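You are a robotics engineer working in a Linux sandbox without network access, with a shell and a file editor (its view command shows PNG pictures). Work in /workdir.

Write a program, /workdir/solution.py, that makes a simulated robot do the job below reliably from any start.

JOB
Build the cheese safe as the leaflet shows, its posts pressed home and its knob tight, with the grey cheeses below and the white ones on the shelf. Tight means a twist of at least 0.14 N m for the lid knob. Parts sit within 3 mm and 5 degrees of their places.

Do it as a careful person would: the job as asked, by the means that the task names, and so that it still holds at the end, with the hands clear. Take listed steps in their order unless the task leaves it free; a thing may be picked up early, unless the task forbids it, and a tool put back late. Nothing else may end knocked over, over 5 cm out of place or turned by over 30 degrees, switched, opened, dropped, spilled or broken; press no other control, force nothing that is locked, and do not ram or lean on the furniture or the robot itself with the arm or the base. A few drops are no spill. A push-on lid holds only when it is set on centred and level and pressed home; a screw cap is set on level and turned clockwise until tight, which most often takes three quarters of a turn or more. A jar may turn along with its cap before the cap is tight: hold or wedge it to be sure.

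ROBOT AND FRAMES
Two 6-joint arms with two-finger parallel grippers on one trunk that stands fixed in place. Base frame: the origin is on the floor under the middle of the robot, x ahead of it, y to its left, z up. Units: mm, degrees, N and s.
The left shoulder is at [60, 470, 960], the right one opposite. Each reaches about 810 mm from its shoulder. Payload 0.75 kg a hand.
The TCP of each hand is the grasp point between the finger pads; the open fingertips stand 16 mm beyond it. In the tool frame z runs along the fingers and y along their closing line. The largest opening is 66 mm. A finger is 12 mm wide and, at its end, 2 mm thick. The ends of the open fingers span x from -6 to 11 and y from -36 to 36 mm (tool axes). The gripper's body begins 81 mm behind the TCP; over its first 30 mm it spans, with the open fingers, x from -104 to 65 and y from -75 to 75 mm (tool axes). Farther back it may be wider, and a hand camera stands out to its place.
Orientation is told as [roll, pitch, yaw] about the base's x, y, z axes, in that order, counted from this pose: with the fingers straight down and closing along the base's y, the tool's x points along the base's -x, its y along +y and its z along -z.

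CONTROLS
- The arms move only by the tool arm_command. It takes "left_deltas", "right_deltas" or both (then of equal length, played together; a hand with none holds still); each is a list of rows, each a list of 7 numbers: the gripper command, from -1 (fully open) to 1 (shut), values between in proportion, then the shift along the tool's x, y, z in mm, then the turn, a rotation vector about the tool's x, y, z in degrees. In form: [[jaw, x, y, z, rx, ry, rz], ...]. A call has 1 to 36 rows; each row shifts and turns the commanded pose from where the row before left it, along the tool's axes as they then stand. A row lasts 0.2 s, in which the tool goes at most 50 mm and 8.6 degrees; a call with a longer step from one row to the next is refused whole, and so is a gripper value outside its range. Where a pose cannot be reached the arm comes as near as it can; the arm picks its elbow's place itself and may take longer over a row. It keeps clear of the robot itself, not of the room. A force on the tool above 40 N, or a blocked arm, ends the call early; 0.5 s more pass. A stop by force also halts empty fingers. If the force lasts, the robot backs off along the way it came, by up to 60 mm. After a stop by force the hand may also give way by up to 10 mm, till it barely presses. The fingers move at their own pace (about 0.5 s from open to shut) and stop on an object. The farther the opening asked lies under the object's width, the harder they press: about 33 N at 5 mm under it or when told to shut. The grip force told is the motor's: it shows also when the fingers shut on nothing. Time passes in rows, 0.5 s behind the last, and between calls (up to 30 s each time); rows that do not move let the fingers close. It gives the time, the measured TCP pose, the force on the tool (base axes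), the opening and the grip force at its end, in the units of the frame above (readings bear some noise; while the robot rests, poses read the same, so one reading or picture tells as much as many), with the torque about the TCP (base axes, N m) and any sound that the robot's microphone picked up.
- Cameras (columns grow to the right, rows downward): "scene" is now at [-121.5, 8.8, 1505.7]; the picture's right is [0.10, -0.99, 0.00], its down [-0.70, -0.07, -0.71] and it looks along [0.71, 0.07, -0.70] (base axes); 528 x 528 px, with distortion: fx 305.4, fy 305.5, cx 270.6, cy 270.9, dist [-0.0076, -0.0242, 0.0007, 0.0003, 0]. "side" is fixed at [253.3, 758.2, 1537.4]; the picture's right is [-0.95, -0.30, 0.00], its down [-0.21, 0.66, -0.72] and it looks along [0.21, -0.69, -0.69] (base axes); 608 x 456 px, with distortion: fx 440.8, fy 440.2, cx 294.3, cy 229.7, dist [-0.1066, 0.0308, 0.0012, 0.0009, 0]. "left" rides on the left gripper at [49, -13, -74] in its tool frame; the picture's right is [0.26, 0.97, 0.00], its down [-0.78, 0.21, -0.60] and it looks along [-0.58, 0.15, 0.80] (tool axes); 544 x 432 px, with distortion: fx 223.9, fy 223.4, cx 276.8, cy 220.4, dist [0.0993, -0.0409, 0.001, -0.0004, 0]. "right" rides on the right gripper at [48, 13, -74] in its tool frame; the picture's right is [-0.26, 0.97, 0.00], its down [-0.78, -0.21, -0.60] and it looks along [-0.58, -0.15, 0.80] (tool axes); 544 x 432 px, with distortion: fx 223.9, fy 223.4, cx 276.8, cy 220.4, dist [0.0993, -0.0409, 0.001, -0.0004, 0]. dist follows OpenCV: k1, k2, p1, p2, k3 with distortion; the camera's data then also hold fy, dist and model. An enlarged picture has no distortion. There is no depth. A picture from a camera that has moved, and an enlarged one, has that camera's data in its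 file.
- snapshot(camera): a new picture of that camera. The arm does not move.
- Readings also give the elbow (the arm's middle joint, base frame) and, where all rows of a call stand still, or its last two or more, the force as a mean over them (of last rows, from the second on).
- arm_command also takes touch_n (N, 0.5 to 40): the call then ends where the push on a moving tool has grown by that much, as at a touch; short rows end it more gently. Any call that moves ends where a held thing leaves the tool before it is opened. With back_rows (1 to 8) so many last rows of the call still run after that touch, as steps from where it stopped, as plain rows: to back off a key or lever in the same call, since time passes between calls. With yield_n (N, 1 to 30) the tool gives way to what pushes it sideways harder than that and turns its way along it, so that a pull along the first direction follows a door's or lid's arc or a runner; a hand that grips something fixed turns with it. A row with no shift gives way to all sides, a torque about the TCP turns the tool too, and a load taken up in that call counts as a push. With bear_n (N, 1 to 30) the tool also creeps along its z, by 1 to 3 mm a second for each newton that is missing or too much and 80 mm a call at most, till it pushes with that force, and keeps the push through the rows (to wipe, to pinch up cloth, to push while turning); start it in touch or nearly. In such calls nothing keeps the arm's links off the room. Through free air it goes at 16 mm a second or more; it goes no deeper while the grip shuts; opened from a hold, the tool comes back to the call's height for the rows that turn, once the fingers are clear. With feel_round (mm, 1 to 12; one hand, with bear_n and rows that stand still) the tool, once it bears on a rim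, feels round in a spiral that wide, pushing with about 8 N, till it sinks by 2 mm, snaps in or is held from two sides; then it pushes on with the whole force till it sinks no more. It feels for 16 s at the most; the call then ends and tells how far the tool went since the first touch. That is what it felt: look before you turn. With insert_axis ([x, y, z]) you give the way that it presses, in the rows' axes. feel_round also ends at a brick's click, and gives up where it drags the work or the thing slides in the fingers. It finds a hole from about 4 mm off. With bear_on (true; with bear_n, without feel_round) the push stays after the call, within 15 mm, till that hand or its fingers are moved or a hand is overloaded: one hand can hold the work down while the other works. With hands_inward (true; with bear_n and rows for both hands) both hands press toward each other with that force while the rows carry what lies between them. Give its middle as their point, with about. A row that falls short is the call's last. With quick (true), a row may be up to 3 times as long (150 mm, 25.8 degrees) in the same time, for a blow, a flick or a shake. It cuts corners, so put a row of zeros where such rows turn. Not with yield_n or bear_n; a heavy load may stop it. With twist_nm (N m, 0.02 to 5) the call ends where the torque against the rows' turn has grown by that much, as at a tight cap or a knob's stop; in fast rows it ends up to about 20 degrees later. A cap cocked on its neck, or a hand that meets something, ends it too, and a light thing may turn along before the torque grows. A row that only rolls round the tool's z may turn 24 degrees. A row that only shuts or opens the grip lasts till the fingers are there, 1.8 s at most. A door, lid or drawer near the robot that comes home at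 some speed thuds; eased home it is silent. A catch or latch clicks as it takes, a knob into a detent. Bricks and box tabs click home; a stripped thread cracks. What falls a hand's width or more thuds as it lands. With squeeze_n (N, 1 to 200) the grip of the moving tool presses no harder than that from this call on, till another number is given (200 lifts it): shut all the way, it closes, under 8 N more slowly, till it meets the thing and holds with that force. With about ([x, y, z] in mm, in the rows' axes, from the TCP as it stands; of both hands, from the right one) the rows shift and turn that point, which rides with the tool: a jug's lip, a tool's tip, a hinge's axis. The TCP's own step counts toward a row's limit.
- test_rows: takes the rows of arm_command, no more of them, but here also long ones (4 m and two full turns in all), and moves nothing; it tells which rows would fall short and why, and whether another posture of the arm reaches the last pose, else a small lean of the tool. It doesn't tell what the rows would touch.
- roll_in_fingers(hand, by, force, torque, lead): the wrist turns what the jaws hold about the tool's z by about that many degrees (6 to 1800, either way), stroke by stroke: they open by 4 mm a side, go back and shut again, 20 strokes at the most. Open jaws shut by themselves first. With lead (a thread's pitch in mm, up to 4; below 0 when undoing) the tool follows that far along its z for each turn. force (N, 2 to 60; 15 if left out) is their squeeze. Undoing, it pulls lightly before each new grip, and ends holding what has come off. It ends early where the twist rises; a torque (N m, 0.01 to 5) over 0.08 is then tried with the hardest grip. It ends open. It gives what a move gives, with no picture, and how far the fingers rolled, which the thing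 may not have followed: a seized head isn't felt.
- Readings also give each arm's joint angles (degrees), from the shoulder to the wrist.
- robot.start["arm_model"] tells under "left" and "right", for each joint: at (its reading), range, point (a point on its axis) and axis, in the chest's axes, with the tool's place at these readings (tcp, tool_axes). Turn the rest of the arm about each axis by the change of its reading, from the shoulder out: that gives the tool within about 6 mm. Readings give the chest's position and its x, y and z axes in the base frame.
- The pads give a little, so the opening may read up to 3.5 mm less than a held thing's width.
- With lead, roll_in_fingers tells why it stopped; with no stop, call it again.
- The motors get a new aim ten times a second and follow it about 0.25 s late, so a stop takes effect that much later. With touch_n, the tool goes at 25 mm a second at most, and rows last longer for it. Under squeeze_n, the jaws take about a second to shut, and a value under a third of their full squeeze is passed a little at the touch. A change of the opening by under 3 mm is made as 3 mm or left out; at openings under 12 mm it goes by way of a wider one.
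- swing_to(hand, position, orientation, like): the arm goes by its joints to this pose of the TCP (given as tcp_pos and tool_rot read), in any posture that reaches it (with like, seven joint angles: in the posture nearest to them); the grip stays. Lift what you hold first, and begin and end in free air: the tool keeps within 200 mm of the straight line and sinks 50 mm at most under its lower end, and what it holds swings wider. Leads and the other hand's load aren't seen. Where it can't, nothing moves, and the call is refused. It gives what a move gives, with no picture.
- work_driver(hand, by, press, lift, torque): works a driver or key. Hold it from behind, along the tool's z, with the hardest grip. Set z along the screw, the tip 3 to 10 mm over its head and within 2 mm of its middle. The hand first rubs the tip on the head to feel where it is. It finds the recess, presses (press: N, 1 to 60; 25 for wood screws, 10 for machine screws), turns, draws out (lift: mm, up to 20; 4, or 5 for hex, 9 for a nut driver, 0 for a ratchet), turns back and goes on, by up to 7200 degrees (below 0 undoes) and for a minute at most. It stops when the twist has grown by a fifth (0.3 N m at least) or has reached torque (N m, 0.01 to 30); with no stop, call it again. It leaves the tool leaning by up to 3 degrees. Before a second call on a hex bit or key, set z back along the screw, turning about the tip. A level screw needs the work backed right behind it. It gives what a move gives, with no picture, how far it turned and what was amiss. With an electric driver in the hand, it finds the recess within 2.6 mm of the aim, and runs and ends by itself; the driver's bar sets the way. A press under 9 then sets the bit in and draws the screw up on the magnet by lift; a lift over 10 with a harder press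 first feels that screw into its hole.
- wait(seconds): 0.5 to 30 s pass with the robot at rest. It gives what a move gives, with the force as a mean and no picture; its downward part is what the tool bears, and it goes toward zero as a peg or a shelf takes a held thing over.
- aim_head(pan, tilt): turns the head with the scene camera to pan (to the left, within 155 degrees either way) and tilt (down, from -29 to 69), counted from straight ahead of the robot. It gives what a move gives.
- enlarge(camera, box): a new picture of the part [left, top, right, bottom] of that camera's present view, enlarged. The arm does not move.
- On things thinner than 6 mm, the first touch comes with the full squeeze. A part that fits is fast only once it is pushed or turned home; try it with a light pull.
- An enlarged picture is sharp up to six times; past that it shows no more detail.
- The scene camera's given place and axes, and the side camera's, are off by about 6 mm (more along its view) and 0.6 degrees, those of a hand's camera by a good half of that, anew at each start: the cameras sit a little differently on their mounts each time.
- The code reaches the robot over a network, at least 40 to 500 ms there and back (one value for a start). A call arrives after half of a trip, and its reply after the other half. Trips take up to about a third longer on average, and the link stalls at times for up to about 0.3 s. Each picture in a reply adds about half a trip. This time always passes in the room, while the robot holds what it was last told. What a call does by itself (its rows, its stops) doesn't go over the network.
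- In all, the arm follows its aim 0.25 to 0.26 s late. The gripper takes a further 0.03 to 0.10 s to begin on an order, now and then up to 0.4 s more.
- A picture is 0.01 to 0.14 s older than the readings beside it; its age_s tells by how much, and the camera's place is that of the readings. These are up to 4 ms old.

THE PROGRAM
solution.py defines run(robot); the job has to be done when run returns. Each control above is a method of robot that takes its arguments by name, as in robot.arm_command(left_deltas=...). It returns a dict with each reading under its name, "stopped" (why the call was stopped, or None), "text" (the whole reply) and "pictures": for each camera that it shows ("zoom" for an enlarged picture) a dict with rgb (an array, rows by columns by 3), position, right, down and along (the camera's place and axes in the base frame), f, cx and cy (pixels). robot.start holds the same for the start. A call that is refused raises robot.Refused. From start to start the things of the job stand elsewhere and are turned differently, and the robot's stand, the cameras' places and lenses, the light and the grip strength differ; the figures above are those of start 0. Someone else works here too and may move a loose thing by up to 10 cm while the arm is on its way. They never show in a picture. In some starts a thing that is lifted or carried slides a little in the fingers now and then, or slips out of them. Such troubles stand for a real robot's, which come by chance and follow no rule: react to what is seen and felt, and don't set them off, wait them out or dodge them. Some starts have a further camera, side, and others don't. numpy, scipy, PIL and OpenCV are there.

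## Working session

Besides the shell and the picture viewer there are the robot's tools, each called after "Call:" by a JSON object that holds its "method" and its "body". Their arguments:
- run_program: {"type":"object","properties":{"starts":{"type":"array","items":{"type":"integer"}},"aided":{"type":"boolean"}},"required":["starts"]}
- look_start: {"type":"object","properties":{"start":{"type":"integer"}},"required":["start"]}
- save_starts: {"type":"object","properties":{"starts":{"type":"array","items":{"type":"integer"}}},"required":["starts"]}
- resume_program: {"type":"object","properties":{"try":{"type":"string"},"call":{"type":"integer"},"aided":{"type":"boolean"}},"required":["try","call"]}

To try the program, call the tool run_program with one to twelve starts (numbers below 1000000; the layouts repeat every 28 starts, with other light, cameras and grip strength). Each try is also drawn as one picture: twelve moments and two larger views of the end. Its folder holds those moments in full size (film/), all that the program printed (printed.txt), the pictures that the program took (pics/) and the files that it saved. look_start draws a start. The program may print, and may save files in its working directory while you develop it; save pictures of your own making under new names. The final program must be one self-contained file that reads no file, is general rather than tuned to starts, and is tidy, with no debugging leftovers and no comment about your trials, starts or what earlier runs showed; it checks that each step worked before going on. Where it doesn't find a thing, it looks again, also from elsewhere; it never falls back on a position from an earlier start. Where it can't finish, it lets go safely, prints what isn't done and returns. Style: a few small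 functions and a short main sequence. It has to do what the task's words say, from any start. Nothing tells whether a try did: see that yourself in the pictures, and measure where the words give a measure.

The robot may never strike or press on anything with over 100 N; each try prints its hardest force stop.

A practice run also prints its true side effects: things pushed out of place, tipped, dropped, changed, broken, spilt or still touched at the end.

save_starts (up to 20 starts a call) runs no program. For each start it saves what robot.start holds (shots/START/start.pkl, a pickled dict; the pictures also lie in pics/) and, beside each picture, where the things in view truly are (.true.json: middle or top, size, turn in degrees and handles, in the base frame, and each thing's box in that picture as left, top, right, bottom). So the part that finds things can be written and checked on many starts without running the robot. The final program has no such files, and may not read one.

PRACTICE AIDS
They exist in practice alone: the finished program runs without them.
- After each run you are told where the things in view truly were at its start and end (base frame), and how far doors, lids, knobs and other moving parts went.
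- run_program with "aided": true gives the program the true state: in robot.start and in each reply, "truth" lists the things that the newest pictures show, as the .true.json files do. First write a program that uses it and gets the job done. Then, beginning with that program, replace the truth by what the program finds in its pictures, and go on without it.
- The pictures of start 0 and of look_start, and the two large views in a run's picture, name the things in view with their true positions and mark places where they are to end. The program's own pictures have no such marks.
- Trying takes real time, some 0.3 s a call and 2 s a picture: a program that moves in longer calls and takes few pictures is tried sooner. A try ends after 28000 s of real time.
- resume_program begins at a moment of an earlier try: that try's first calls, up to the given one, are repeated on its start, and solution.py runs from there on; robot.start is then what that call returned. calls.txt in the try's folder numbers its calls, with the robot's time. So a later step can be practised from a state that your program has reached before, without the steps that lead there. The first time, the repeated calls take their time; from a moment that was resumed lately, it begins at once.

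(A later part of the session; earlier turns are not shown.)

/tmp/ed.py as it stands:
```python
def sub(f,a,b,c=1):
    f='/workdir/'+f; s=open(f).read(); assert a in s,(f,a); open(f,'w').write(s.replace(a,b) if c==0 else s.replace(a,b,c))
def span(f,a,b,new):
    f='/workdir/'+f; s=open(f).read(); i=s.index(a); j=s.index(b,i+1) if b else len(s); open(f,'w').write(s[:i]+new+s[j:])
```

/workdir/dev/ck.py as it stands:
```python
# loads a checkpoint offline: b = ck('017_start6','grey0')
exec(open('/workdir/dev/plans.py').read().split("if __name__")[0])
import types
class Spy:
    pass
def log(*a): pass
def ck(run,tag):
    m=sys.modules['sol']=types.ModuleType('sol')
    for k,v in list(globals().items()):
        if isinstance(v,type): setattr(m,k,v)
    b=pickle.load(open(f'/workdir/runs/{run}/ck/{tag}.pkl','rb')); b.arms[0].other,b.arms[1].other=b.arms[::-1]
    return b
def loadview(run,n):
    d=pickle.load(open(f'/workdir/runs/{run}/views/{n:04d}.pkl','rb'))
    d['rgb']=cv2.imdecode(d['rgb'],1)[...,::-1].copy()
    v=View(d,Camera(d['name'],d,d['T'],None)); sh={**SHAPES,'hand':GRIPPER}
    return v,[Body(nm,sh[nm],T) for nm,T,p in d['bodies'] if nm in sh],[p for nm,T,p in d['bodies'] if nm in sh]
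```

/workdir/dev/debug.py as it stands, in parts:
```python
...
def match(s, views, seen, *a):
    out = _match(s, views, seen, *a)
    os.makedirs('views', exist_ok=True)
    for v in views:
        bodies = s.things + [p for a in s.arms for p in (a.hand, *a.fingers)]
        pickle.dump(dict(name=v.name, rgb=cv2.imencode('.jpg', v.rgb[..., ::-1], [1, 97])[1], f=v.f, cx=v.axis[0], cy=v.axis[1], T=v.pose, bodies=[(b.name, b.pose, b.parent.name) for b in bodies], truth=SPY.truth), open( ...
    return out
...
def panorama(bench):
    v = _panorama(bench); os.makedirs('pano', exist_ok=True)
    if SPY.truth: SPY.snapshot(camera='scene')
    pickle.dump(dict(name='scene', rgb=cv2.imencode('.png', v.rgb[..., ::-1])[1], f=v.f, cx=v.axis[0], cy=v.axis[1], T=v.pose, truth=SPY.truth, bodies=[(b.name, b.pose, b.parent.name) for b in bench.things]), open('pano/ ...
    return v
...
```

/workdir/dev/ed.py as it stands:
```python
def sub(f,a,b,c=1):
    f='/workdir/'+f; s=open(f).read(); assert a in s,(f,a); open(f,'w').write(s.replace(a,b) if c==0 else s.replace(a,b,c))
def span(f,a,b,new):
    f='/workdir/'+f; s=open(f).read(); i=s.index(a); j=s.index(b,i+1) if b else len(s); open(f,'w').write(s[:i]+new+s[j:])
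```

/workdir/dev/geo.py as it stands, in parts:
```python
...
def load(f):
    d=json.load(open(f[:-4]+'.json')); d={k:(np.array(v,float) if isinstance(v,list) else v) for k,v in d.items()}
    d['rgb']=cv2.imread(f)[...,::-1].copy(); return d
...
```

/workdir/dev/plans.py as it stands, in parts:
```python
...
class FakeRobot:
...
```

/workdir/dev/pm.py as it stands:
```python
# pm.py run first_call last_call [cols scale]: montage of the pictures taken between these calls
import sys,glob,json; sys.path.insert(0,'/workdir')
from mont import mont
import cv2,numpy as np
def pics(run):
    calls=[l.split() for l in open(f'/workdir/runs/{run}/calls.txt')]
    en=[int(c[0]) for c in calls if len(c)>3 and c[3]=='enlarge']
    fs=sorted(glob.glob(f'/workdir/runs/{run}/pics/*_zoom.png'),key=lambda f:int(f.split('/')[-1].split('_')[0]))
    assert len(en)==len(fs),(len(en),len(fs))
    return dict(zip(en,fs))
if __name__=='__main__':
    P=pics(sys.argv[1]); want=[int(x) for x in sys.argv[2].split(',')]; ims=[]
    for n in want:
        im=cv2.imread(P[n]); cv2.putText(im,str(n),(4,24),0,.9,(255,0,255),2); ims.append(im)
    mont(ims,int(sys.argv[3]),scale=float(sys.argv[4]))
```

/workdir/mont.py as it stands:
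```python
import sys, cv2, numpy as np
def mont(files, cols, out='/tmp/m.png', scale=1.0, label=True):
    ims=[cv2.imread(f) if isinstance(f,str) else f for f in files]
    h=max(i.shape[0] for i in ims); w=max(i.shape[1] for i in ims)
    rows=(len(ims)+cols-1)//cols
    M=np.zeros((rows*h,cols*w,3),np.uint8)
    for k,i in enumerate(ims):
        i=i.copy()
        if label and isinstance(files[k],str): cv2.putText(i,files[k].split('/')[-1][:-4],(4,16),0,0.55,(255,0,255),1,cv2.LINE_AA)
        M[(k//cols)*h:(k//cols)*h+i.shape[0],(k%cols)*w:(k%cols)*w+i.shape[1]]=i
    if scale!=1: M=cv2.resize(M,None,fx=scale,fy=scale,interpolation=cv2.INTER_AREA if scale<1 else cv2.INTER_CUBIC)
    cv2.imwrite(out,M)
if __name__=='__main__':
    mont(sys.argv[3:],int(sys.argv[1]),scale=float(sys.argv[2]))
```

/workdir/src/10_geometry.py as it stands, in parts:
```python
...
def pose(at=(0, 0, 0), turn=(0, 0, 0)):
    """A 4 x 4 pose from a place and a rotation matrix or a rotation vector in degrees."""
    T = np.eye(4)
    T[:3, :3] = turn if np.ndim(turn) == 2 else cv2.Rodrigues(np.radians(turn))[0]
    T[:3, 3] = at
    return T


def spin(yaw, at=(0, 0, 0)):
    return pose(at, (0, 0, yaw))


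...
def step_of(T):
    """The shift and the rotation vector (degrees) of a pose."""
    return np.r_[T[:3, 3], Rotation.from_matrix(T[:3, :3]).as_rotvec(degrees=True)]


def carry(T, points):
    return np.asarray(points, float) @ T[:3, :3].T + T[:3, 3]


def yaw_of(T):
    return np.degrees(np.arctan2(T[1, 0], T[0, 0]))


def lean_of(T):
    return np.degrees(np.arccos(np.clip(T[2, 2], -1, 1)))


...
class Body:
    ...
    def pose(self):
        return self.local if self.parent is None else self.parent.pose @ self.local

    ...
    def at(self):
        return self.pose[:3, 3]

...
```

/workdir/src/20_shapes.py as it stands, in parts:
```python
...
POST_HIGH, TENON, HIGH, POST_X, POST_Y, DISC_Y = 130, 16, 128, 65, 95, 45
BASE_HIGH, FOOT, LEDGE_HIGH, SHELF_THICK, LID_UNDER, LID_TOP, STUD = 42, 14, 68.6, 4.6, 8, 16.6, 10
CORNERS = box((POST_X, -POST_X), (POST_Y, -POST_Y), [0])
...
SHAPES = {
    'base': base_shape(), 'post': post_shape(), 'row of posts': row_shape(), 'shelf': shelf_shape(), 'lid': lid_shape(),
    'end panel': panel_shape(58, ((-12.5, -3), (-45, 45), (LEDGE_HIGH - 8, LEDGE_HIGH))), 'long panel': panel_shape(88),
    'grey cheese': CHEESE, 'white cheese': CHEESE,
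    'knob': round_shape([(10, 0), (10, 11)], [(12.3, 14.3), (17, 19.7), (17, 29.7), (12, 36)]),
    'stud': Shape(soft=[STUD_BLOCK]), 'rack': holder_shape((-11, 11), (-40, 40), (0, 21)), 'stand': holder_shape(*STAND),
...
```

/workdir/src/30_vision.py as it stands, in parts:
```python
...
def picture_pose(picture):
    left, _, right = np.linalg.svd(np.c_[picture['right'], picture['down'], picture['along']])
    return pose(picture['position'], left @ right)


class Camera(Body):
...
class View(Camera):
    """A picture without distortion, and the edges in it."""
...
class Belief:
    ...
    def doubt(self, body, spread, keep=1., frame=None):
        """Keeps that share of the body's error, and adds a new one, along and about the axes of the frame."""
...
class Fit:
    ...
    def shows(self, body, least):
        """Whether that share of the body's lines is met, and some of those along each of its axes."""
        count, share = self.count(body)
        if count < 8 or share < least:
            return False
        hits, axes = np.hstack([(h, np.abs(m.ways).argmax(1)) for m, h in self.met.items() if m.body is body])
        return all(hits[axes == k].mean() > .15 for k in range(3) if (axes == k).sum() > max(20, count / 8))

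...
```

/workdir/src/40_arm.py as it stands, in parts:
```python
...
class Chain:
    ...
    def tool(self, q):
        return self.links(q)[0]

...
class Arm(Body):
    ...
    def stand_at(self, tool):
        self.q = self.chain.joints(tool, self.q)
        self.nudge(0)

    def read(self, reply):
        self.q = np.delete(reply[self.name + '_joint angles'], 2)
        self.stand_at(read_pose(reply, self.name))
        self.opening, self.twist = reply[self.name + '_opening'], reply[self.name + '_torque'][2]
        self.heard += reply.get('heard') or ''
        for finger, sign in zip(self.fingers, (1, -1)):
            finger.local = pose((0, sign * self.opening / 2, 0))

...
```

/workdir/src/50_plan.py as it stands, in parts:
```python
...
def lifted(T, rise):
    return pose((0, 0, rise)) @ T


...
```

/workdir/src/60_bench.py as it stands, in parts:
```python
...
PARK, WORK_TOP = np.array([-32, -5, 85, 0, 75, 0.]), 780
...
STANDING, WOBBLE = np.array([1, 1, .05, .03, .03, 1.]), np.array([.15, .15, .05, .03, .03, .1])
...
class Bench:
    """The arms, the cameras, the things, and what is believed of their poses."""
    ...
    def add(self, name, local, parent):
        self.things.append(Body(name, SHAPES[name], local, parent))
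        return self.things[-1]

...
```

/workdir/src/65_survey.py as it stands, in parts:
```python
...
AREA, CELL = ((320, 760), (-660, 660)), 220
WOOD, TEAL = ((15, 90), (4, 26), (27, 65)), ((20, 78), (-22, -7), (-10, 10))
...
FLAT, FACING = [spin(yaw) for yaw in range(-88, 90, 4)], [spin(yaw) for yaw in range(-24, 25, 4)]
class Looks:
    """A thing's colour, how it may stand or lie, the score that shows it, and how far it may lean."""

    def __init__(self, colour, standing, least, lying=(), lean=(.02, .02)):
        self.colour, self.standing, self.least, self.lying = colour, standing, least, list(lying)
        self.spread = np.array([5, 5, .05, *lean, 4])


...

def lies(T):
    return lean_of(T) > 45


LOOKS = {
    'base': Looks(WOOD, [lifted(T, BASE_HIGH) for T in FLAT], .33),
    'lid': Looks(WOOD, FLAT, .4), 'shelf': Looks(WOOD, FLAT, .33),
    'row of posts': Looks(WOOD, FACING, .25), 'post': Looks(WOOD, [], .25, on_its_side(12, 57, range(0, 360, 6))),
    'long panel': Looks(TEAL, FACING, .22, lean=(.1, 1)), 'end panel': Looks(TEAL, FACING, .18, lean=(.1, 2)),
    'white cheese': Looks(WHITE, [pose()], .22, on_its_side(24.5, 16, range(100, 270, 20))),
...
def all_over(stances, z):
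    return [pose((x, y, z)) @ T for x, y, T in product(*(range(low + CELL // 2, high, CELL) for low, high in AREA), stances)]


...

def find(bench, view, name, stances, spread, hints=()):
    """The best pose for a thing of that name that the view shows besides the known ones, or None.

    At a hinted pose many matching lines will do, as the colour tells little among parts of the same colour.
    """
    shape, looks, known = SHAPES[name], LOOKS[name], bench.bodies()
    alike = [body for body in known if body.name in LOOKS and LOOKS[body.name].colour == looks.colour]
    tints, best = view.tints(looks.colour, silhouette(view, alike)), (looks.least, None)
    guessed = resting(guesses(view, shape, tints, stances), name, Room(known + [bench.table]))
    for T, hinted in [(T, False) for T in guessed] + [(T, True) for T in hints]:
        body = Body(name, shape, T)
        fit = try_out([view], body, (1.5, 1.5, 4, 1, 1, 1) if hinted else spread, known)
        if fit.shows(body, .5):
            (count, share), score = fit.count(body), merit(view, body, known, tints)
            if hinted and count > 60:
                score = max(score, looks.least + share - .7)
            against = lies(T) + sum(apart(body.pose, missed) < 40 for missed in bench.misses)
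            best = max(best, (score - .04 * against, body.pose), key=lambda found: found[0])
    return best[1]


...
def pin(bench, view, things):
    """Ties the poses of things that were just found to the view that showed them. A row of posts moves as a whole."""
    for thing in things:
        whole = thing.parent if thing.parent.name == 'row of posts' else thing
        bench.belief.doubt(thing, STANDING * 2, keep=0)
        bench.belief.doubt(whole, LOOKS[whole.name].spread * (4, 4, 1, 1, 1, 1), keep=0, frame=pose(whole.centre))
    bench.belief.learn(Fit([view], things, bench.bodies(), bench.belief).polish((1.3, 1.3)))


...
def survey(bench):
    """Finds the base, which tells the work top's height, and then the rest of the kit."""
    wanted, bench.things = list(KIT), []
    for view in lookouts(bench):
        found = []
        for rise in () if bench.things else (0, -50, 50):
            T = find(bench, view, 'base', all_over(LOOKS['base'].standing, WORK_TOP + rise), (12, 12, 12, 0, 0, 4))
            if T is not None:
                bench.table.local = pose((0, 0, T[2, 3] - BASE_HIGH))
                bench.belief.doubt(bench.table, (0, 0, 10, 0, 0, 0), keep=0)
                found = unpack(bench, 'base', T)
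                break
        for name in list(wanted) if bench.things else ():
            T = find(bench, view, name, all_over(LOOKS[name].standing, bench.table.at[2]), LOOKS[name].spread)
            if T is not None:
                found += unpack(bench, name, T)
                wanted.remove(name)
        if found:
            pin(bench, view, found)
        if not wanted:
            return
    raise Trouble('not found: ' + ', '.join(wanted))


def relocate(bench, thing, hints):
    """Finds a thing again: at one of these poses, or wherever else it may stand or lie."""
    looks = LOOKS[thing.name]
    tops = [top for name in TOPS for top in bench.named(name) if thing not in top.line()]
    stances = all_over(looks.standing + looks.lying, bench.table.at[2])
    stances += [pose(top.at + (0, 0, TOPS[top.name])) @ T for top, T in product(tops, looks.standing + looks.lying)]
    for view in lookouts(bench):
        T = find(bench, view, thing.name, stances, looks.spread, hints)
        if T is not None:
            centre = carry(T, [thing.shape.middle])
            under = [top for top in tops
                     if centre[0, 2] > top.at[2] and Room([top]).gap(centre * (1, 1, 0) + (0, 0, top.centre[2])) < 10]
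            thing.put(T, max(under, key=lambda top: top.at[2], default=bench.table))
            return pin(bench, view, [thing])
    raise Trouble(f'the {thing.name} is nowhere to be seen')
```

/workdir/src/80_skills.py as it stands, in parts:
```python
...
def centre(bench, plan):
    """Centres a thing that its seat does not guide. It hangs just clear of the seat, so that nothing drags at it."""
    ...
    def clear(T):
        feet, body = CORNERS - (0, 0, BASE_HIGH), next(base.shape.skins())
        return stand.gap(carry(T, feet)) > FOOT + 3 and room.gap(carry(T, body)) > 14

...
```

View /tmp/m.png

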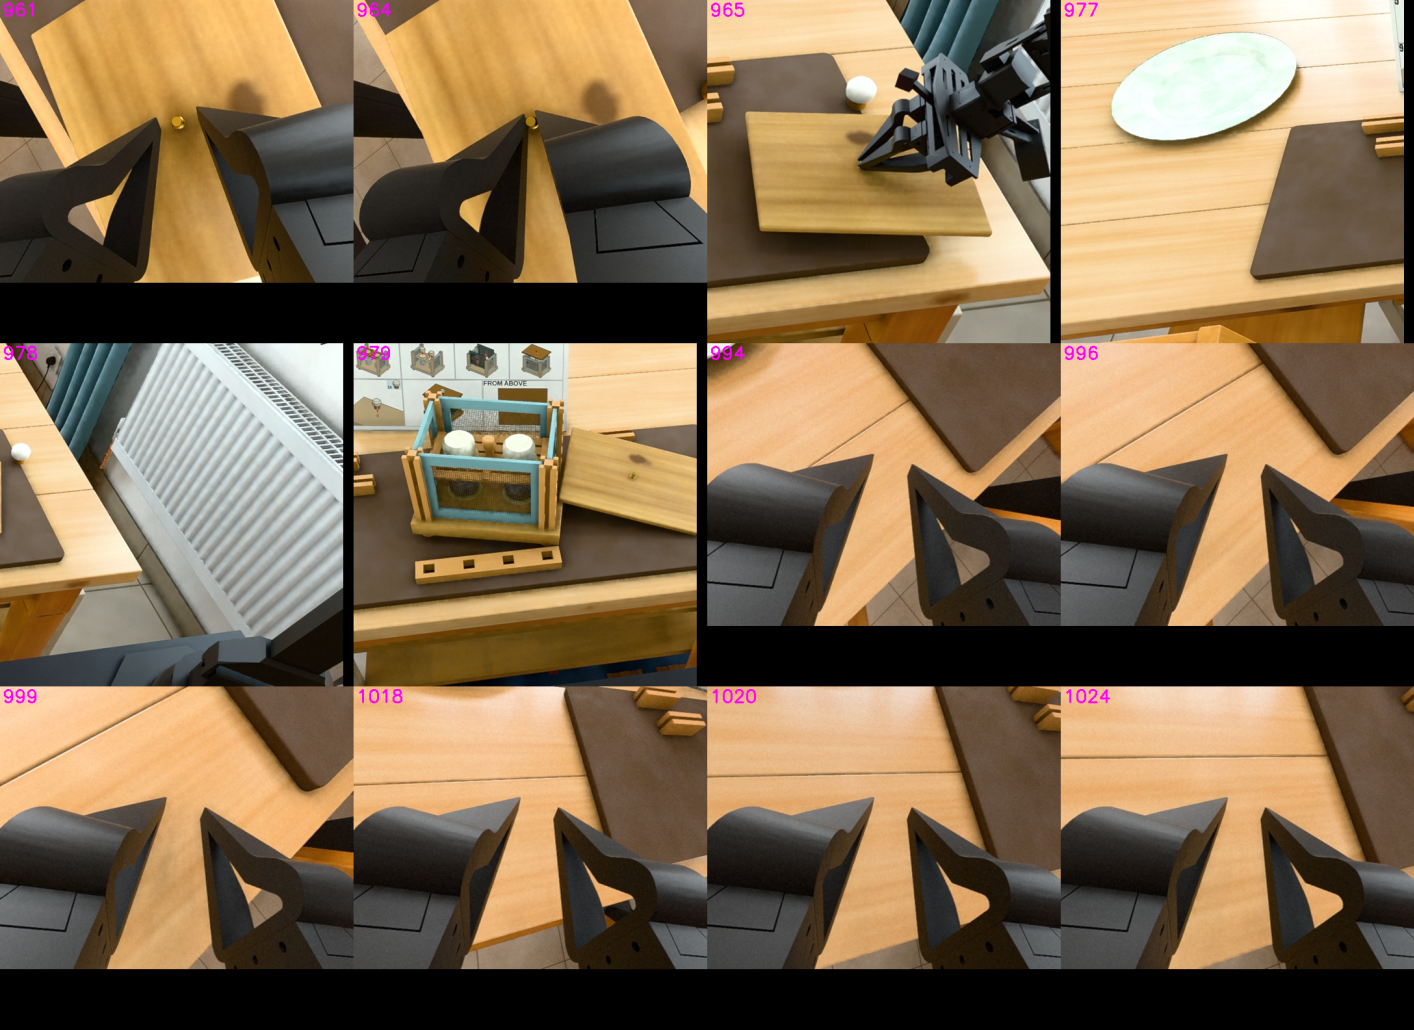

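```bash
cd /workdir; cat dev/reloc.py; sed -n 1,13p dev/plans.py; sed -n '/^class Camera/,/^class Marks/p' src/30_vision.py; ls runs/042_start314/pics | tail -4; cat runs/042_start314/pics/$(ls runs/042_start314/pics | grep json | tail -1); for s in 332; do tail -45 runs/042_start$s/calls.txt | awk '{printf "%s:%s:%s ", $1,int($2),substr($4,1,3)}'; done
```

```text
exec(open('/workdir/dev/ck.py').read())
_m=merit; REC=[]
def merit(view,body,*a):
    o=_m(view,body,*a); REC.append((round(float(o),2),body.centre.round().tolist(),round(lean_of(body.pose)))); return o
run,n,name=sys.argv[1:4]
d=pickle.load(open(f'/workdir/runs/{run}/pano/{n}.pkl','rb')); d['rgb']=cv2.imdecode(d['rgb'],1)[...,::-1].copy()
b=Bench(FakeRobot(0)); b.head.local=d['T']
for a in b.arms: a.stand_at(a.chain.tool(PARK))
b.table.local=pose((0,0,d['bodies'][0][1][2,3]-BASE_HIGH))
for nm,T,p in d['bodies']: b.add(nm,inverse(b.table.pose)@T,b.table)
tr=[np.array(x['centre']) for x in d['truth'] if NAMES.get(x['name'])==name]
print('truth',tr,[t.centre.round() for t in b.named(name)])
th=b.named(name)[int(sys.argv[4])]; b.lost={th:[]}
v=View(d,b.eye); lookouts=lambda bench: iter([v]); t=time.time()
hints=[th.pose] if 'panel' not in name else [b.base.pose@pose((65*s,0,z)) for s in (1,-1) for z in range(0,131,14)]
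if name=='shelf': hints+=[b.base.pose@spin(90,(0,0,LEDGE_HIGH+z)) for z in range(0,62,14)]
if len(sys.argv)>5: hints=hints[:1]+[b.base.pose@pose((0,0,122)),b.base.pose@pose((65,0,0)),b.base.pose@pose((-65,0,0))]
relocate(b,th,hints); print(th.centre.round(),th.parent.name,sorted(REC,reverse=True)[:5],'%.0fs'%(time.time()-t))
exec(open('/workdir/dev/world.py').read())
exec(open('/workdir/dev/debug.py').read().split('class Spy')[0])
_d=open('/workdir/dev/debug.py').read(); exec(_d[_d.index('def true_pose'):_d.index('def report')])
def truths(st):
    th=[]
    for cam in ('scene','side','left','right'):
        try:
            for t in json.load(open(f'/workdir/shots/{st}/pics/000_{cam}.true.json'))['things']:
                if all(t['centre']!=u['centre'] for u in th): th.append(t)
        except FileNotFoundError: pass
    return th
class FakeRobot:
    def __init__(s,st): s.start=pickle.load(open(f'/workdir/shots/{st}/start.pkl','rb'))
class Camera(Body):
    def __init__(self, name, picture, local, parent):
        super().__init__(name, None, local, parent)
        self.f, self.axis = picture['f'], np.array([picture['cx'], picture['cy']])
        self.size = np.array(picture['rgb'].shape[1::-1])

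    def project(self, points):
        """The points' pixels, and the points in the camera's frame."""
        p = carry(inverse(self.pose), points)
        return self.axis + self.f * p[:, :2] / np.maximum(p[:, 2:], 1e-3), p

    def shoot(self, robot, points, most):
        """A picture without distortion, enlarged up to most times on the points."""
        pixels = np.clip(self.project(points)[0], 0, self.size) if points is not None else np.outer((0, 1), self.size)
        half = self.size / 2 * np.clip((1.1 * np.ptp(pixels, axis=0) / self.size).max(), 1 / most, 1)
        middle = np.clip((pixels.min(0) + pixels.max(0)) / 2, half, self.size - half)
        return robot.enlarge(camera=self.name, box=np.r_[middle - half, middle + half].tolist())['pictures']['zoom']


class View(Camera):
    """A picture without distortion, and the edges in it."""

    def __init__(self, picture, camera):
        super().__init__(camera.name, picture, np.eye(4), camera)
        self.rgb = picture['rgb']
        smooth = cv2.GaussianBlur(self.rgb.astype(np.float32), (0, 0), 1.1)
        self.gx, self.gy = (cv2.Sobel(smooth, -1, *d, scale=1 / 8) for d in ((1, 0), (0, 1)))
        self.faint = max(1.2, 2.5 * np.percentile(np.linalg.norm(self.gx, axis=2), 45))
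        self.distances, self.maps = None, {}

    def may_show(self, body):
        pixels, p = self.project(carry(body.pose, body.shape.bounds))
        return p[:, 2].max() > 0 and (pixels.max(0) > 0).all() and (pixels.min(0) < self.size).all()

    def flow(self, points):
        """How each point's pixel moves with the point."""
        p = self.project(points)[1]
        lens = np.zeros((len(p), 2, 3))
        lens[:, 0, 0] = lens[:, 1, 1] = 1
        lens[:, :, 2] = -p[:, :2] / p[:, 2:]
        return self.f / p[:, 2, None, None] * lens @ self.pose[:3, :3].T

    def edge_distances(self):
        """For each edge direction, how many quarter pixels each pixel lies from such an edge."""
        xx, xy, yy = ((a * b).sum(2) for a, b in ((self.gx, self.gx), (self.gx, self.gy), (self.gy, self.gy)))
        angle, power = np.arctan2(2 * xy, xx - yy) / 2, np.sqrt(xx + yy)
        gx, gy = (np.int16(40 * power * way(angle)) for way in (np.cos, np.sin))
        edge = cv2.Canny(gx, gy, 40 * self.faint, 70 * self.faint, L2gradient=True) > 0
        bare = (np.uint8(~edge | (np.abs(wrap(angle * BINS / np.pi - k, BINS)) >= 1)) for k in range(BINS))
        return [cv2.convertScaleAbs(cv2.distanceTransform(mask, cv2.DIST_L2, 3), alpha=4) for mask in bare]

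    def nearness(self, reach, normals, at):
        """How much nearer than usual these pixels lie to edges with these normals."""
        if reach not in self.maps:
            self.distances = self.distances or self.edge_distances()
            curve, size = np.float32(100 * np.exp(-(np.arange(256) / 4 / reach) ** 2 / 2)), (8 * reach + 9,) * 2
            self.maps[reach] = np.pad([np.int8(np.rint(curve[d] - .8 * cv2.blur(curve[d], size))) for d in self.distances],
                                      ((0, 0), (1, 1), (1, 1)))
        bins = np.round(np.arctan2(normals[:, 1:], normals[:, :1]) * BINS / np.pi).astype(int) % BINS
        return self.maps[reach][(bins, *self.cells(at))] / np.float32(100)

    def cells(self, at):
        """The rows and columns of these pixels in a map with a margin of one."""
        return tuple(np.clip(at[:, k] + 1.5, 0, self.size[k] + 1).astype(np.int32) for k in (1, 0))

    def tints(self, colour, taken):
        """How well each pixel that is not taken lies within these ranges of L, a and b, and its lightness."""
        lab = cv2.cvtColor(cv2.blur(self.rgb / np.float32(255), (3, 3)), cv2.COLOR_RGB2Lab)
        miss = sum(((lab[..., k] - np.clip(lab[..., k], *colour[k])) / width) ** 2 for k, width in enumerate((8, 2.5, 4)))
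        return np.pad(cv2.blur(np.exp(-miss / 2), (3, 3)) * ~taken, 1), np.pad(lab[..., 0], 1)

    def crossings(self, pixels, normals, reach):
        """The offsets and strengths of the edges that lie along each pixel's normal."""
        along = np.c_[-normals[:, 1], normals[:, 0]]
        offsets = np.arange(-reach - 1, reach + 2)
        across = aside = 0
        for side in (-2, 0, 2):
            at = np.float32((pixels + side * along)[:, None] + offsets[:, None] * normals[:, None])
            gx, gy = (cv2.remap(g, at, None, cv2.INTER_LINEAR) for g in (self.gx, self.gy))
            across = across + (gx * normals[:, 0, None, None] + gy * normals[:, 1, None, None]) / 3
            aside = aside + np.abs(gx * along[:, 0, None, None] + gy * along[:, 1, None, None]) / 3
        across, aside = np.linalg.norm(across, axis=2), np.linalg.norm(aside, axis=2)
        a, b, c = across[:, :-2], across[:, 1:-1], across[:, 2:]
        clear = (b - 2 * aside[:, 1:-1]) / self.faint
        strength = np.where((b > a) & (b >= c), np.clip(clear, 0, 5) / 5, 0)
        return offsets[1:-1] + np.clip((a - c) / np.minimum(2 * (a + c - 2 * b), -1e-6), -1, 1), strength


def hidden(eye, points, bodies):
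    out = np.zeros(len(points), bool)
    for body in bodies:
        back = inverse(body.pose)
        own_eye, own = carry(back, eye), carry(back, points)
        for block in body.shape.blocks:
            out |= block.hides(own_eye, own)
    return out


class Marks:
996_zoom.json
996_zoom.png
998_zoom.json
998_zoom.png
{"position": [405.1, -287.7, 1177.9], "right": [0.9101, -0.3276, -0.2537], "down": [-0.414, -0.6945, -0.5883], "along": [0.0165, 0.6406, -0.7677], "f": 524.2, "cx": 228.7, "cy": 300.5, "age_s": 0.033}1282:2312:arm 1283:2314:arm 1284:2315:arm 1285:2317:arm 1286:2318:arm 1287:2319:arm 1288:2321:arm 1289:2323:arm 1290:2328:arm 1291:2328:enl 1292:2329:enl 1293:2331:swi 1294:2332:swi 1295:2334:arm 1296:2335:arm 1297:2337:arm 1298:2338:arm 1299:2340:arm 1300:2341:arm 1301:2343:arm 1302:2344:arm 1303:2345:arm 1304:2347:arm 1305:2349:arm 1306:2353:arm 1307:2354:enl 1308:2354:enl 1309:2356:swi 1310:2357:swi 1311:2359:arm 1312:2361:arm 1313:2362:arm 1314:2364:arm 1315:2365:arm 1316:2366:arm 1317:2368:arm 1318:2369:arm 1319:2370:arm 1320:2371:arm 1321:2372:arm 1322:2373:enl 1323:2373:enl 1324:2376:arm 1325:2377:swi 1326:2385:arm 
```

```bash
cd /workdir && cat src/50_plan.py | sed -n 1,140p
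```

```text
# ---------------------------------------------------------------- choosing grips and ways

def aim(heading, tilt, roll=0):
    """The turn of a tool that leans from straight down by tilt, toward that heading."""
    return about(2, heading) @ about(1, -tilt) @ DOWN @ about(2, roll)


def grip_at(point, heading, tilt, roll, depth=4):
    """A tool pose with the point between the pads, so far beyond the TCP."""
    return pose(point, aim(heading, tilt, roll)) @ pose((-3, 0, -depth))


def lifted(T, rise):
    return pose((0, 0, rise)) @ T


def backed(T, way):
    return T @ pose((0, 0, -way))


class Room:
    """The solids that an arm has to keep clear of."""

    def __init__(self, things):
        solids = [(thing.pose, np.array(solid[:3]), solid[3]) for thing in things for solid in thing.shape.solids]
        self.back = np.array([inverse(T @ pose(ranges.mean(1))) for T, ranges, _ in solids])
        self.radius = np.array([radius for *_, radius in solids])
        self.half = np.array([np.ptp(ranges, axis=1) / 2 - (radius, radius, 0) for _, ranges, radius in solids])

    def gaps(self, points, k=slice(None)):
        """The distance from each solid to each point."""
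        own = points @ self.back[k, :3, :3].transpose(0, 2, 1) + self.back[k, None, :3, 3]
        out = np.maximum(np.abs(own) - self.half[k, None], 0)
        return np.hypot(np.maximum(np.hypot(out[..., 0], out[..., 1]) - self.radius[k, None], 0), out[..., 2])

    def gap(self, points, weights=1):
        middle = points.mean(0, keepdims=True)
        near = self.gaps(middle)[:, 0] < np.linalg.norm(points - middle, axis=1).max() + 40
        return (self.gaps(points, near) * weights).min(initial=40)

    def clearance(self, chain, q, opening):
        """How far the hand and the forearm stay off; the fingertips' gaps count more, as they are known best."""
        tool, (_, _, elbow, wrist, *_), _ = chain.links(q)
        fingers = np.vstack([(FINGER_SKIN + (0, opening / 2, 0)) * (1, side, 1) for side in (1, -1)])
        limb = np.vstack([np.linspace(carry(tool, (0, 0, -150)), wrist, 3), np.linspace(wrist, elbow, 10)])
        return min(self.gap(carry(tool, fingers), np.interp(fingers[:, 2], (-40, 10), (1, 2.5))),
                   self.gap(carry(tool, PALM_SKIN)), self.gaps(limb).min() - 36)


def strain(chain, tool):
    """The joint angles for a tool pose, and a cost that grows near the ends of the reach and the joints."""
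    spare, q = chain.spare(tool), chain.joints(tool)
    play = min((q - LIMITS[:, 0]).min(), (LIMITS[:, 1] - q).min())
    return q, (12 / spare) ** 2 + (9 / play) ** 2 if spare > 3 and play > 2.5 else np.inf


def station_cost(arm, room, tool, opening, rise, most=np.inf):
    """The cost of taking or leaving a thing with this tool pose, and the free pose to come from and go to."""
    (q, cost), (high, more) = strain(arm.chain, tool), strain(arm.chain, lifted(tool, rise))
    cost = max(cost, more) + (np.abs(q - high).max() / 60) ** 2
    if cost >= most:
        return np.inf, None
    gap = room.clearance(arm.chain, q, opening)
    if gap < 1 or cost + (10 / gap) ** 2 >= most:
        return np.inf, None
    ways = []
    for out in (backed(tool, 50), lifted(backed(tool, 35), 25), lifted(tool, 45), lifted(backed(tool, 20), 55)):
        (end, extra), middle = strain(arm.chain, out), arm.chain.joints(between(tool, out, 2)[0])
        if extra < np.inf:
            stops = (middle, 1), (end, 1.5), (raised(arm.chain, end, 35), 2), (raised(arm.chain, end, 70), 2)
            gaps = [gap] + [room.clearance(arm.chain, joints, opening) / share for joints, share in stops]
            ways.append((cost + extra / 4 + (10 / max(min(gaps), .1)) ** 2, out))
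    return min(ways, key=lambda way: way[0], default=(np.inf, None))


def raised(chain, q, rise):
    """The joints with the tool that much higher, and drawn in as far as the reach needs."""
    tool, reach = lifted(chain.tool(q), rise), UPPER + FOREARM - min(chain.spare(chain.tool(q)), 21)
    wrist = carry(tool, (0, 0, -HAND)) - chain.shoulder
    share = min(1, np.sqrt(max(reach ** 2 - wrist[2] ** 2, 1)) / np.hypot(*wrist[:2]))
    return np.clip(chain.joints(pose((*(share - 1) * wrist[:2], 0)) @ tool), LIMITS[:, 0] + 8, LIMITS[:, 1] - 8)


def route(arm, room, goal, least=.2):
    """Tool poses on a clear way to the goal's joint angles, led over the things as far as needed; or None."""
    chain, start = arm.chain, arm.joints
    load = [carry(arm.load.local, points) for points in arm.load.shape.skins()] if arm.load else []

    def gap(q):
        return min([room.clearance(chain, q, max(arm.jaw, arm.opening))] + [room.gap(carry(chain.tool(q), p)) for p in load])

    ends, ways = [(chain.tool(q), gap(q)) for q in (start, goal)], []
    up, down = ([q] + [raised(chain, q, rise) for rise in range(28, 200, 28)] for q in (start, goal))
    for first, last in sorted(product((0, 1, 2, 4, 7), repeat=2), key=sum):
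        knots = up[:first + 1] + down[last::-1]
        path = [q for a, b in zip(knots, knots[1:])
                for q in np.linspace(a, b, int(max(np.abs(b - a) * (9, 9, 8, 4, 4, 3)) / 20) + 2)[1:]]
        tools = [chain.tool(q) for q in path]
        wanted = [min([22] + [.8 * free + .1 * apart(end, tool) for end, free in ends]) for tool in tools]
        ways.append((min((gap(q) + 1) / (need + 1) for q, need in zip(path, wanted)), tools))
        if ways[-1][0] >= 1:
            break
    share, tools = max(ways, key=lambda way: way[0])
    return tools if share > least else None
```

```bash
cd /workdir && cat > dev/lid314.py <<'E'
exec(open('/workdir/dev/ck.py').read())
sys.path.insert(0,'/workdir/dev')
from pm import pics
P=pics('042_start314')
def pic(n):
    d=json.load(open(P[n][:-4]+'.json')); d['rgb']=cv2.imread(P[n])[...,::-1].copy(); return d
class R:
    def __init__(s,ns): s.ns=list(ns)
    def enlarge(s,**k): return {'pictures':{'zoom':pic(s.ns.pop(0))}}
def bench314():
    b=Bench(FakeRobot(6)); b.head.local=picture_pose(pic(979)); b.table.local=pose((0,0,784))
    for a in b.arms: a.stand_at(a.chain.tool(PARK))
    base=b.add('base',spin(-11,(534,-34,42)),b.table); b.belief.doubt(base,STANDING)
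    for c in CORNERS: b.add('post',pose(c),base)
    for y in (-45,45): b.add('grey cheese',pose((0,y,0)),base); b.add('white cheese',pose((0,y,LEDGE_HIGH+SHELF_THICK)),base)
    for s in (1,-1): b.add('end panel',spin(90*s,(0,POST_Y*s,0)),base); b.add('long panel',pose((65*s,0,0)),base)
    b.add('shelf',spin(90,(0,0,LEDGE_HIGH)),base); b.add('stand',pose((405,-20,0)),b.table); b.add('knob',pose((595,-448,0)),b.table)
    for x,y in ((600,200),(665,230),(600,-240),(665,-270)): b.add('rack',pose((x,y,0)),b.table)
    lid=b.add('lid',spin(-10,(459,-396,0)),b.table); b.lost={lid:[]}
    return b,lid
def pano(b,ns=(977,978,979)):
    b.robot=R(ns); v=b.panorama(); b.match([v],[t for t in b.things if t.name!='lid']); return v
def handview(b,n):
    d=pic(n); c=Camera('left',d,picture_pose(d),None); return View(d,c)
_m=merit; REC=[]
def merit(view,body,*a):
    o=_m(view,body,*a); REC.append((round(float(o),2),body.centre.round().tolist(),round(lean_of(body.pose)))); return o
if __name__=='__main__':
    b,lid=bench314(); v=pano(b); print(step_of(b.eye.local))
    cv2.imwrite('/tmp/p.png',v.rgb[...,::-1])
    lookouts=lambda bench: iter([v]); t=time.time()
    try: relocate(b,lid,[lid.pose]); print('found',lid.centre.round(),lean_of(lid.pose))
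    except Trouble as e: print(e)
    print(sorted(REC,reverse=True)[:6],time.time()-t)
E
python3 dev/lid314.py; python3 dev/pm.py 042_start314 983,986,989,1011,1014,1036,1039,1042,1049,1082,1085,1105,1129,1158,1162,1175 4 0.6
```

```text
[-4.57  0.86  5.93 -0.04  0.72  0.25]
the lid is nowhere to be seen
[(0.23, [409.0, 523.0, 801.0], 0), (0.23, [409.0, 522.0, 801.0], 0), (0.22, [559.0, 491.0, 801.0], 0), (0.21, [592.0, 521.0, 801.0], 0), (0.2, [390.0, 522.0, 801.0], 0), (0.18, [413.0, -461.0, 801.0], 0)] 19.01628041267395
```

View /tmp/m.png

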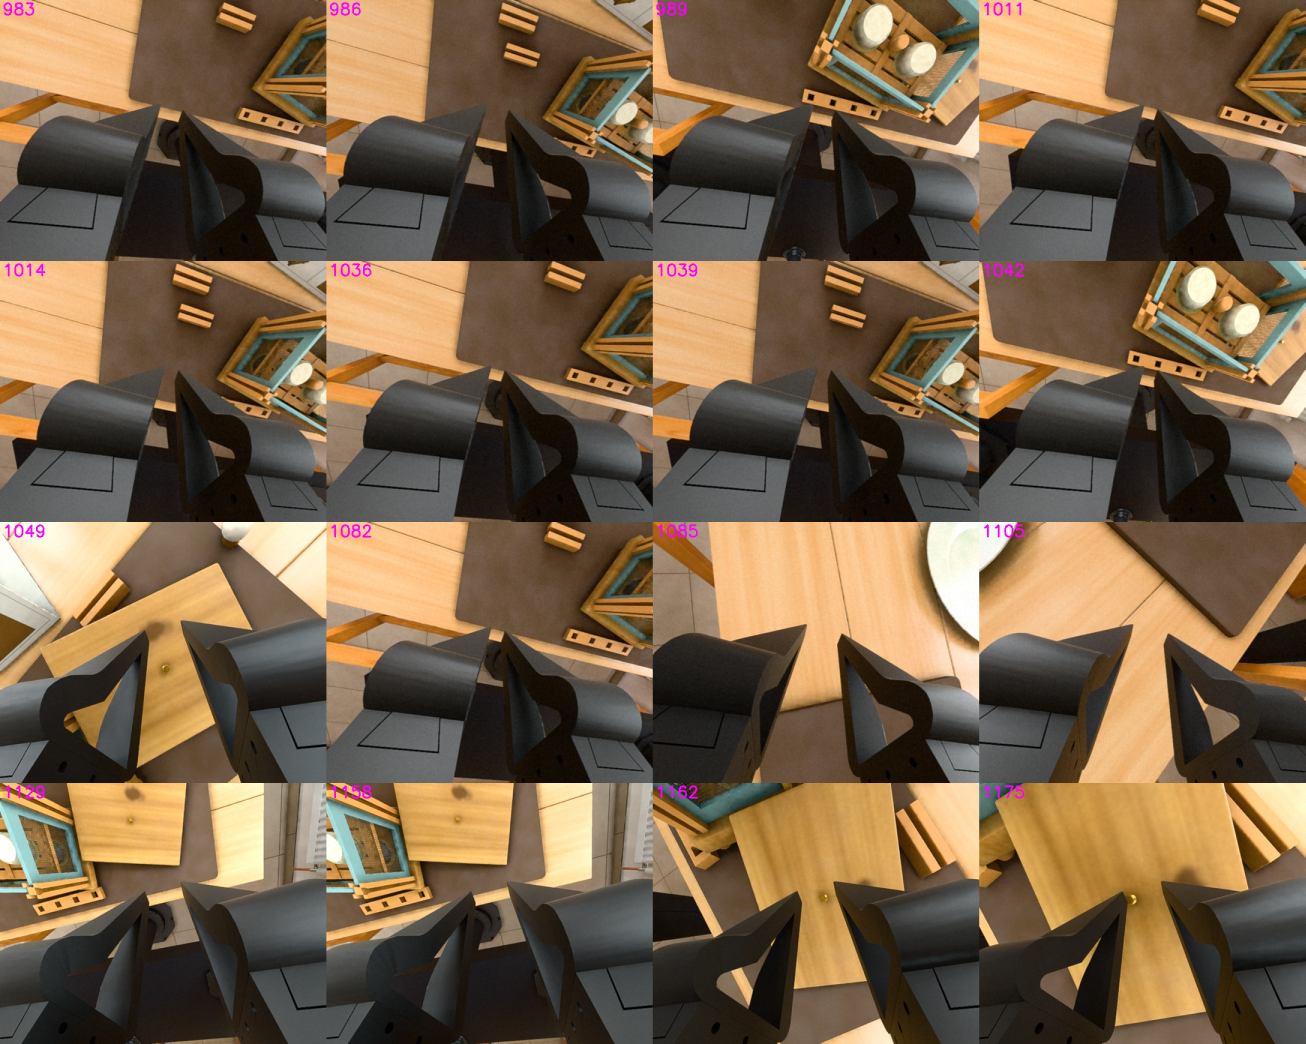

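View /tmp/p.png

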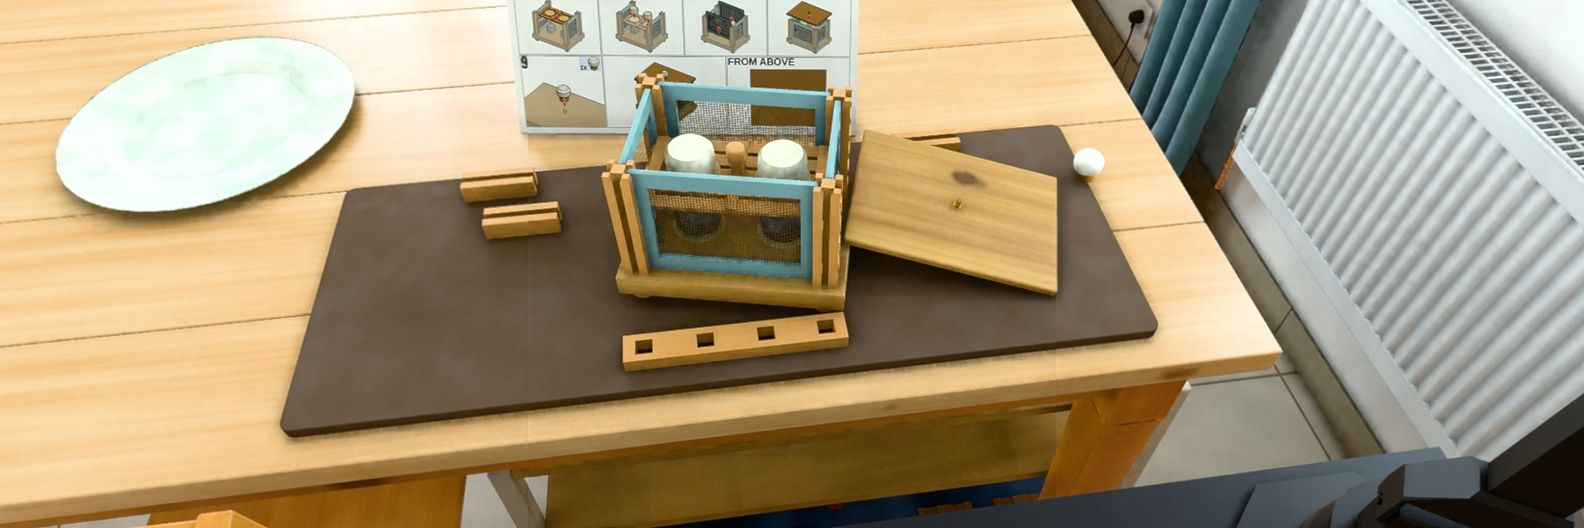

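```bash
cd /workdir && python3 - <<'E'
import sys; sys.path.insert(0,'dev')
from ed import *
f='src/65_survey.py'
sub(f,'''    def __init__(self, colour, standing, least, lying=(), lean=(.02, .02)):
        self.colour, self.standing, self.least, self.lying = colour, standing, least, list(lying)
        self.spread = np.array([5, 5, .05, *lean, 4])
''','''    def __init__(self, colour, standing, least, lying=(), lean=(.02, .02), tilted=()):
        self.colour, self.standing, self.least, self.lying = colour, standing, least, list(lying)
        self.spread, self.tilted = np.array([5, 5, .05, *lean, 4]), list(tilted)

    def is_propped(self, T):
        return bool(self.tilted) and lean_of(T) > 3

    def spread_at(self, T):
        return np.array([5, 5, 5, 4, 4, 4]) if self.is_propped(T) else self.spread
''')
sub(f,'''def lies(T):''','''def propped(name):
    """The stances of a flat thing that has fallen with one side onto something."""
    tilts = [pose(turn=tilt * axis) for tilt, axis in product((-18, -8, 8, 18), np.eye(3)[:2])]
    return [T @ lifted(tilt, -carry(tilt, SHAPES[name].bounds)[:, 2].min()) for T, tilt in product(FLAT, tilts)]


def lies(T):''')
sub(f,"""    'lid': Looks(WOOD, FLAT, .4), 'shelf': Looks(WOOD, FLAT, .33),
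""","""    'lid': Looks(WOOD, FLAT, .4, tilted=propped('lid')), 'shelf': Looks(WOOD, FLAT, .33, tilted=propped('shelf')),
""")
sub(f,"def find(bench, view, name, stances, spread, hints=()):","def find(bench, view, name, stances, hints=(), spread=None):")
sub(f,"(1.5, 1.5, 4, 1, 1, 1) if hinted else spread, known)\n        if fit.shows(body, .5):","(1.5, 1.5, 4, 1, 1, 1) if hinted else spread or looks.spread_at(T), known)\n        if fit.shows(body, .5) and looks.is_propped(T) == looks.is_propped(body.pose):")
sub(f,"against = lies(T) + sum(","against = lies(T) + looks.is_propped(T) + sum(")
sub(f,"WORK_TOP + rise), (12, 12, 12, 0, 0, 4))","WORK_TOP + rise), spread=(12, 12, 12, 0, 0, 4))")
sub(f,"bench.table.at[2]), LOOKS[name].spread)","bench.table.at[2]))")
sub(f,"stances, looks.spread, hints)","stances, hints)")
sub(f,"""    for view in lookouts(bench):
        T = find(bench, view, thing.name""","""    stances += [T for T in all_over(looks.tilted, bench.table.at[2])
                if min(np.linalg.norm((T - hint)[:2, 3]) for hint in hints) < CELL]
    for view in lookouts(bench):
        T = find(bench, view, thing.name""")
sub(f,"bench.belief.doubt(whole, LOOKS[whole.name].spread * (4, 4, 1, 1, 1, 1), keep=0, frame=pose(whole.centre))","spread = LOOKS[whole.name].spread_at(whole.pose) * (4, 4, 1, 1, 1, 1)\n        bench.belief.doubt(whole, spread, keep=0, frame=pose(whole.centre))")
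E
grep -n "^def pose" -A8 src/10_geometry.py; sed -n 1,12p dev/world.py; grep -n "^def lifted" src/*.py
cat > /tmp/t1.py <<'E'
exec(open('/workdir/dev/lid314.py').read().split("if __name__")[0])
b,lid=bench314(); v=pano(b)
hints=[pose((540,-150,960))@spin(-10),lid.pose,b.base.pose@pose((0,0,122))]
def go(view,tag):
    global lookouts
    REC.clear(); lookouts=lambda bench: iter([view]); t=time.time(); cov=b.belief.cover.copy(); loc=[(x,x.local) for x in b.belief.bodies]
    try: relocate(b,lid,hints); print(tag,'found',lid.centre.round(1),lean_of(lid.pose),yaw_of(lid.pose),lid.parent.name)
    except Trouble as e: print(tag,e)
    print('   ',sorted(REC,reverse=True)[:5],round(time.time()-t),flush=True)
a=sys.argv[1]
go(v if a=='p' else handview(b,int(a)),a)
E
for a in p 989 1014 1158; do OMP_NUM_THREADS=1 python3 /tmp/t1.py $a & done; wait; nproc
```

```text
7:def pose(at=(0, 0, 0), turn=(0, 0, 0)):
8-    """A 4 x 4 pose from a place and a rotation matrix or a rotation vector in degrees."""
9-    T = np.eye(4)
10-    T[:3, :3] = turn if np.ndim(turn) == 2 else cv2.Rodrigues(np.radians(turn))[0]
11-    T[:3, 3] = at
12-    return T
13-
14-
15-def spin(yaw, at=(0, 0, 0)):
exec(open('/workdir/dev/vis.py').read())
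def unjpg(p):
    p={k:(np.array(v,float) if isinstance(v,list) else v) for k,v in p.items()}; p['rgb']=cv2.imdecode(p['rgb'],1)[...,::-1].copy(); return p
src/50_plan.py:13:def lifted(T, rise):
989 the lid is nowhere to be seen
    [(0.3, [557.0, -315.0, 801.0], 0), (0.24, [545.0, -334.0, 816.0], 22), (0.09, [538.0, -366.0, 803.0], 6), (0.05, [540.0, -365.0, 806.0], 5), (0.04, [570.0, -386.0, 809.0], 8)] 104
1014 the lid is nowhere to be seen
    [(0.25, [410.0, 501.0, 801.0], 0), (0.24, [580.0, 506.0, 801.0], 0), (0.24, [580.0, 506.0, 801.0], 0), (0.24, [579.0, 506.0, 801.0], 0), (0.24, [494.0, 474.0, 801.0], 0)] 106
1158 found [ 541.6 -269.9  825.6] 9.354097190967236 -17.536597297566427 table
    [(0.67, [541.0, -270.0, 823.0], 11), (0.64, [542.0, -270.0, 825.0], 10), (0.64, [541.0, -271.0, 821.0], 12), (0.6, [541.0, -272.0, 822.0], 14), (0.57, [541.0, -273.0, 821.0], 15)] 112
p found [ 543.6 -275.2  815.5] 10.306898369031051 -18.062799674158924 table
    [(0.56, [544.0, -275.0, 815.0], 10), (0.55, [546.0, -276.0, 813.0], 10), (0.54, [538.0, -273.0, 822.0], 11), (0.53, [550.0, -278.0, 809.0], 10), (0.53, [546.0, -276.0, 813.0], 10)] 134
2
```

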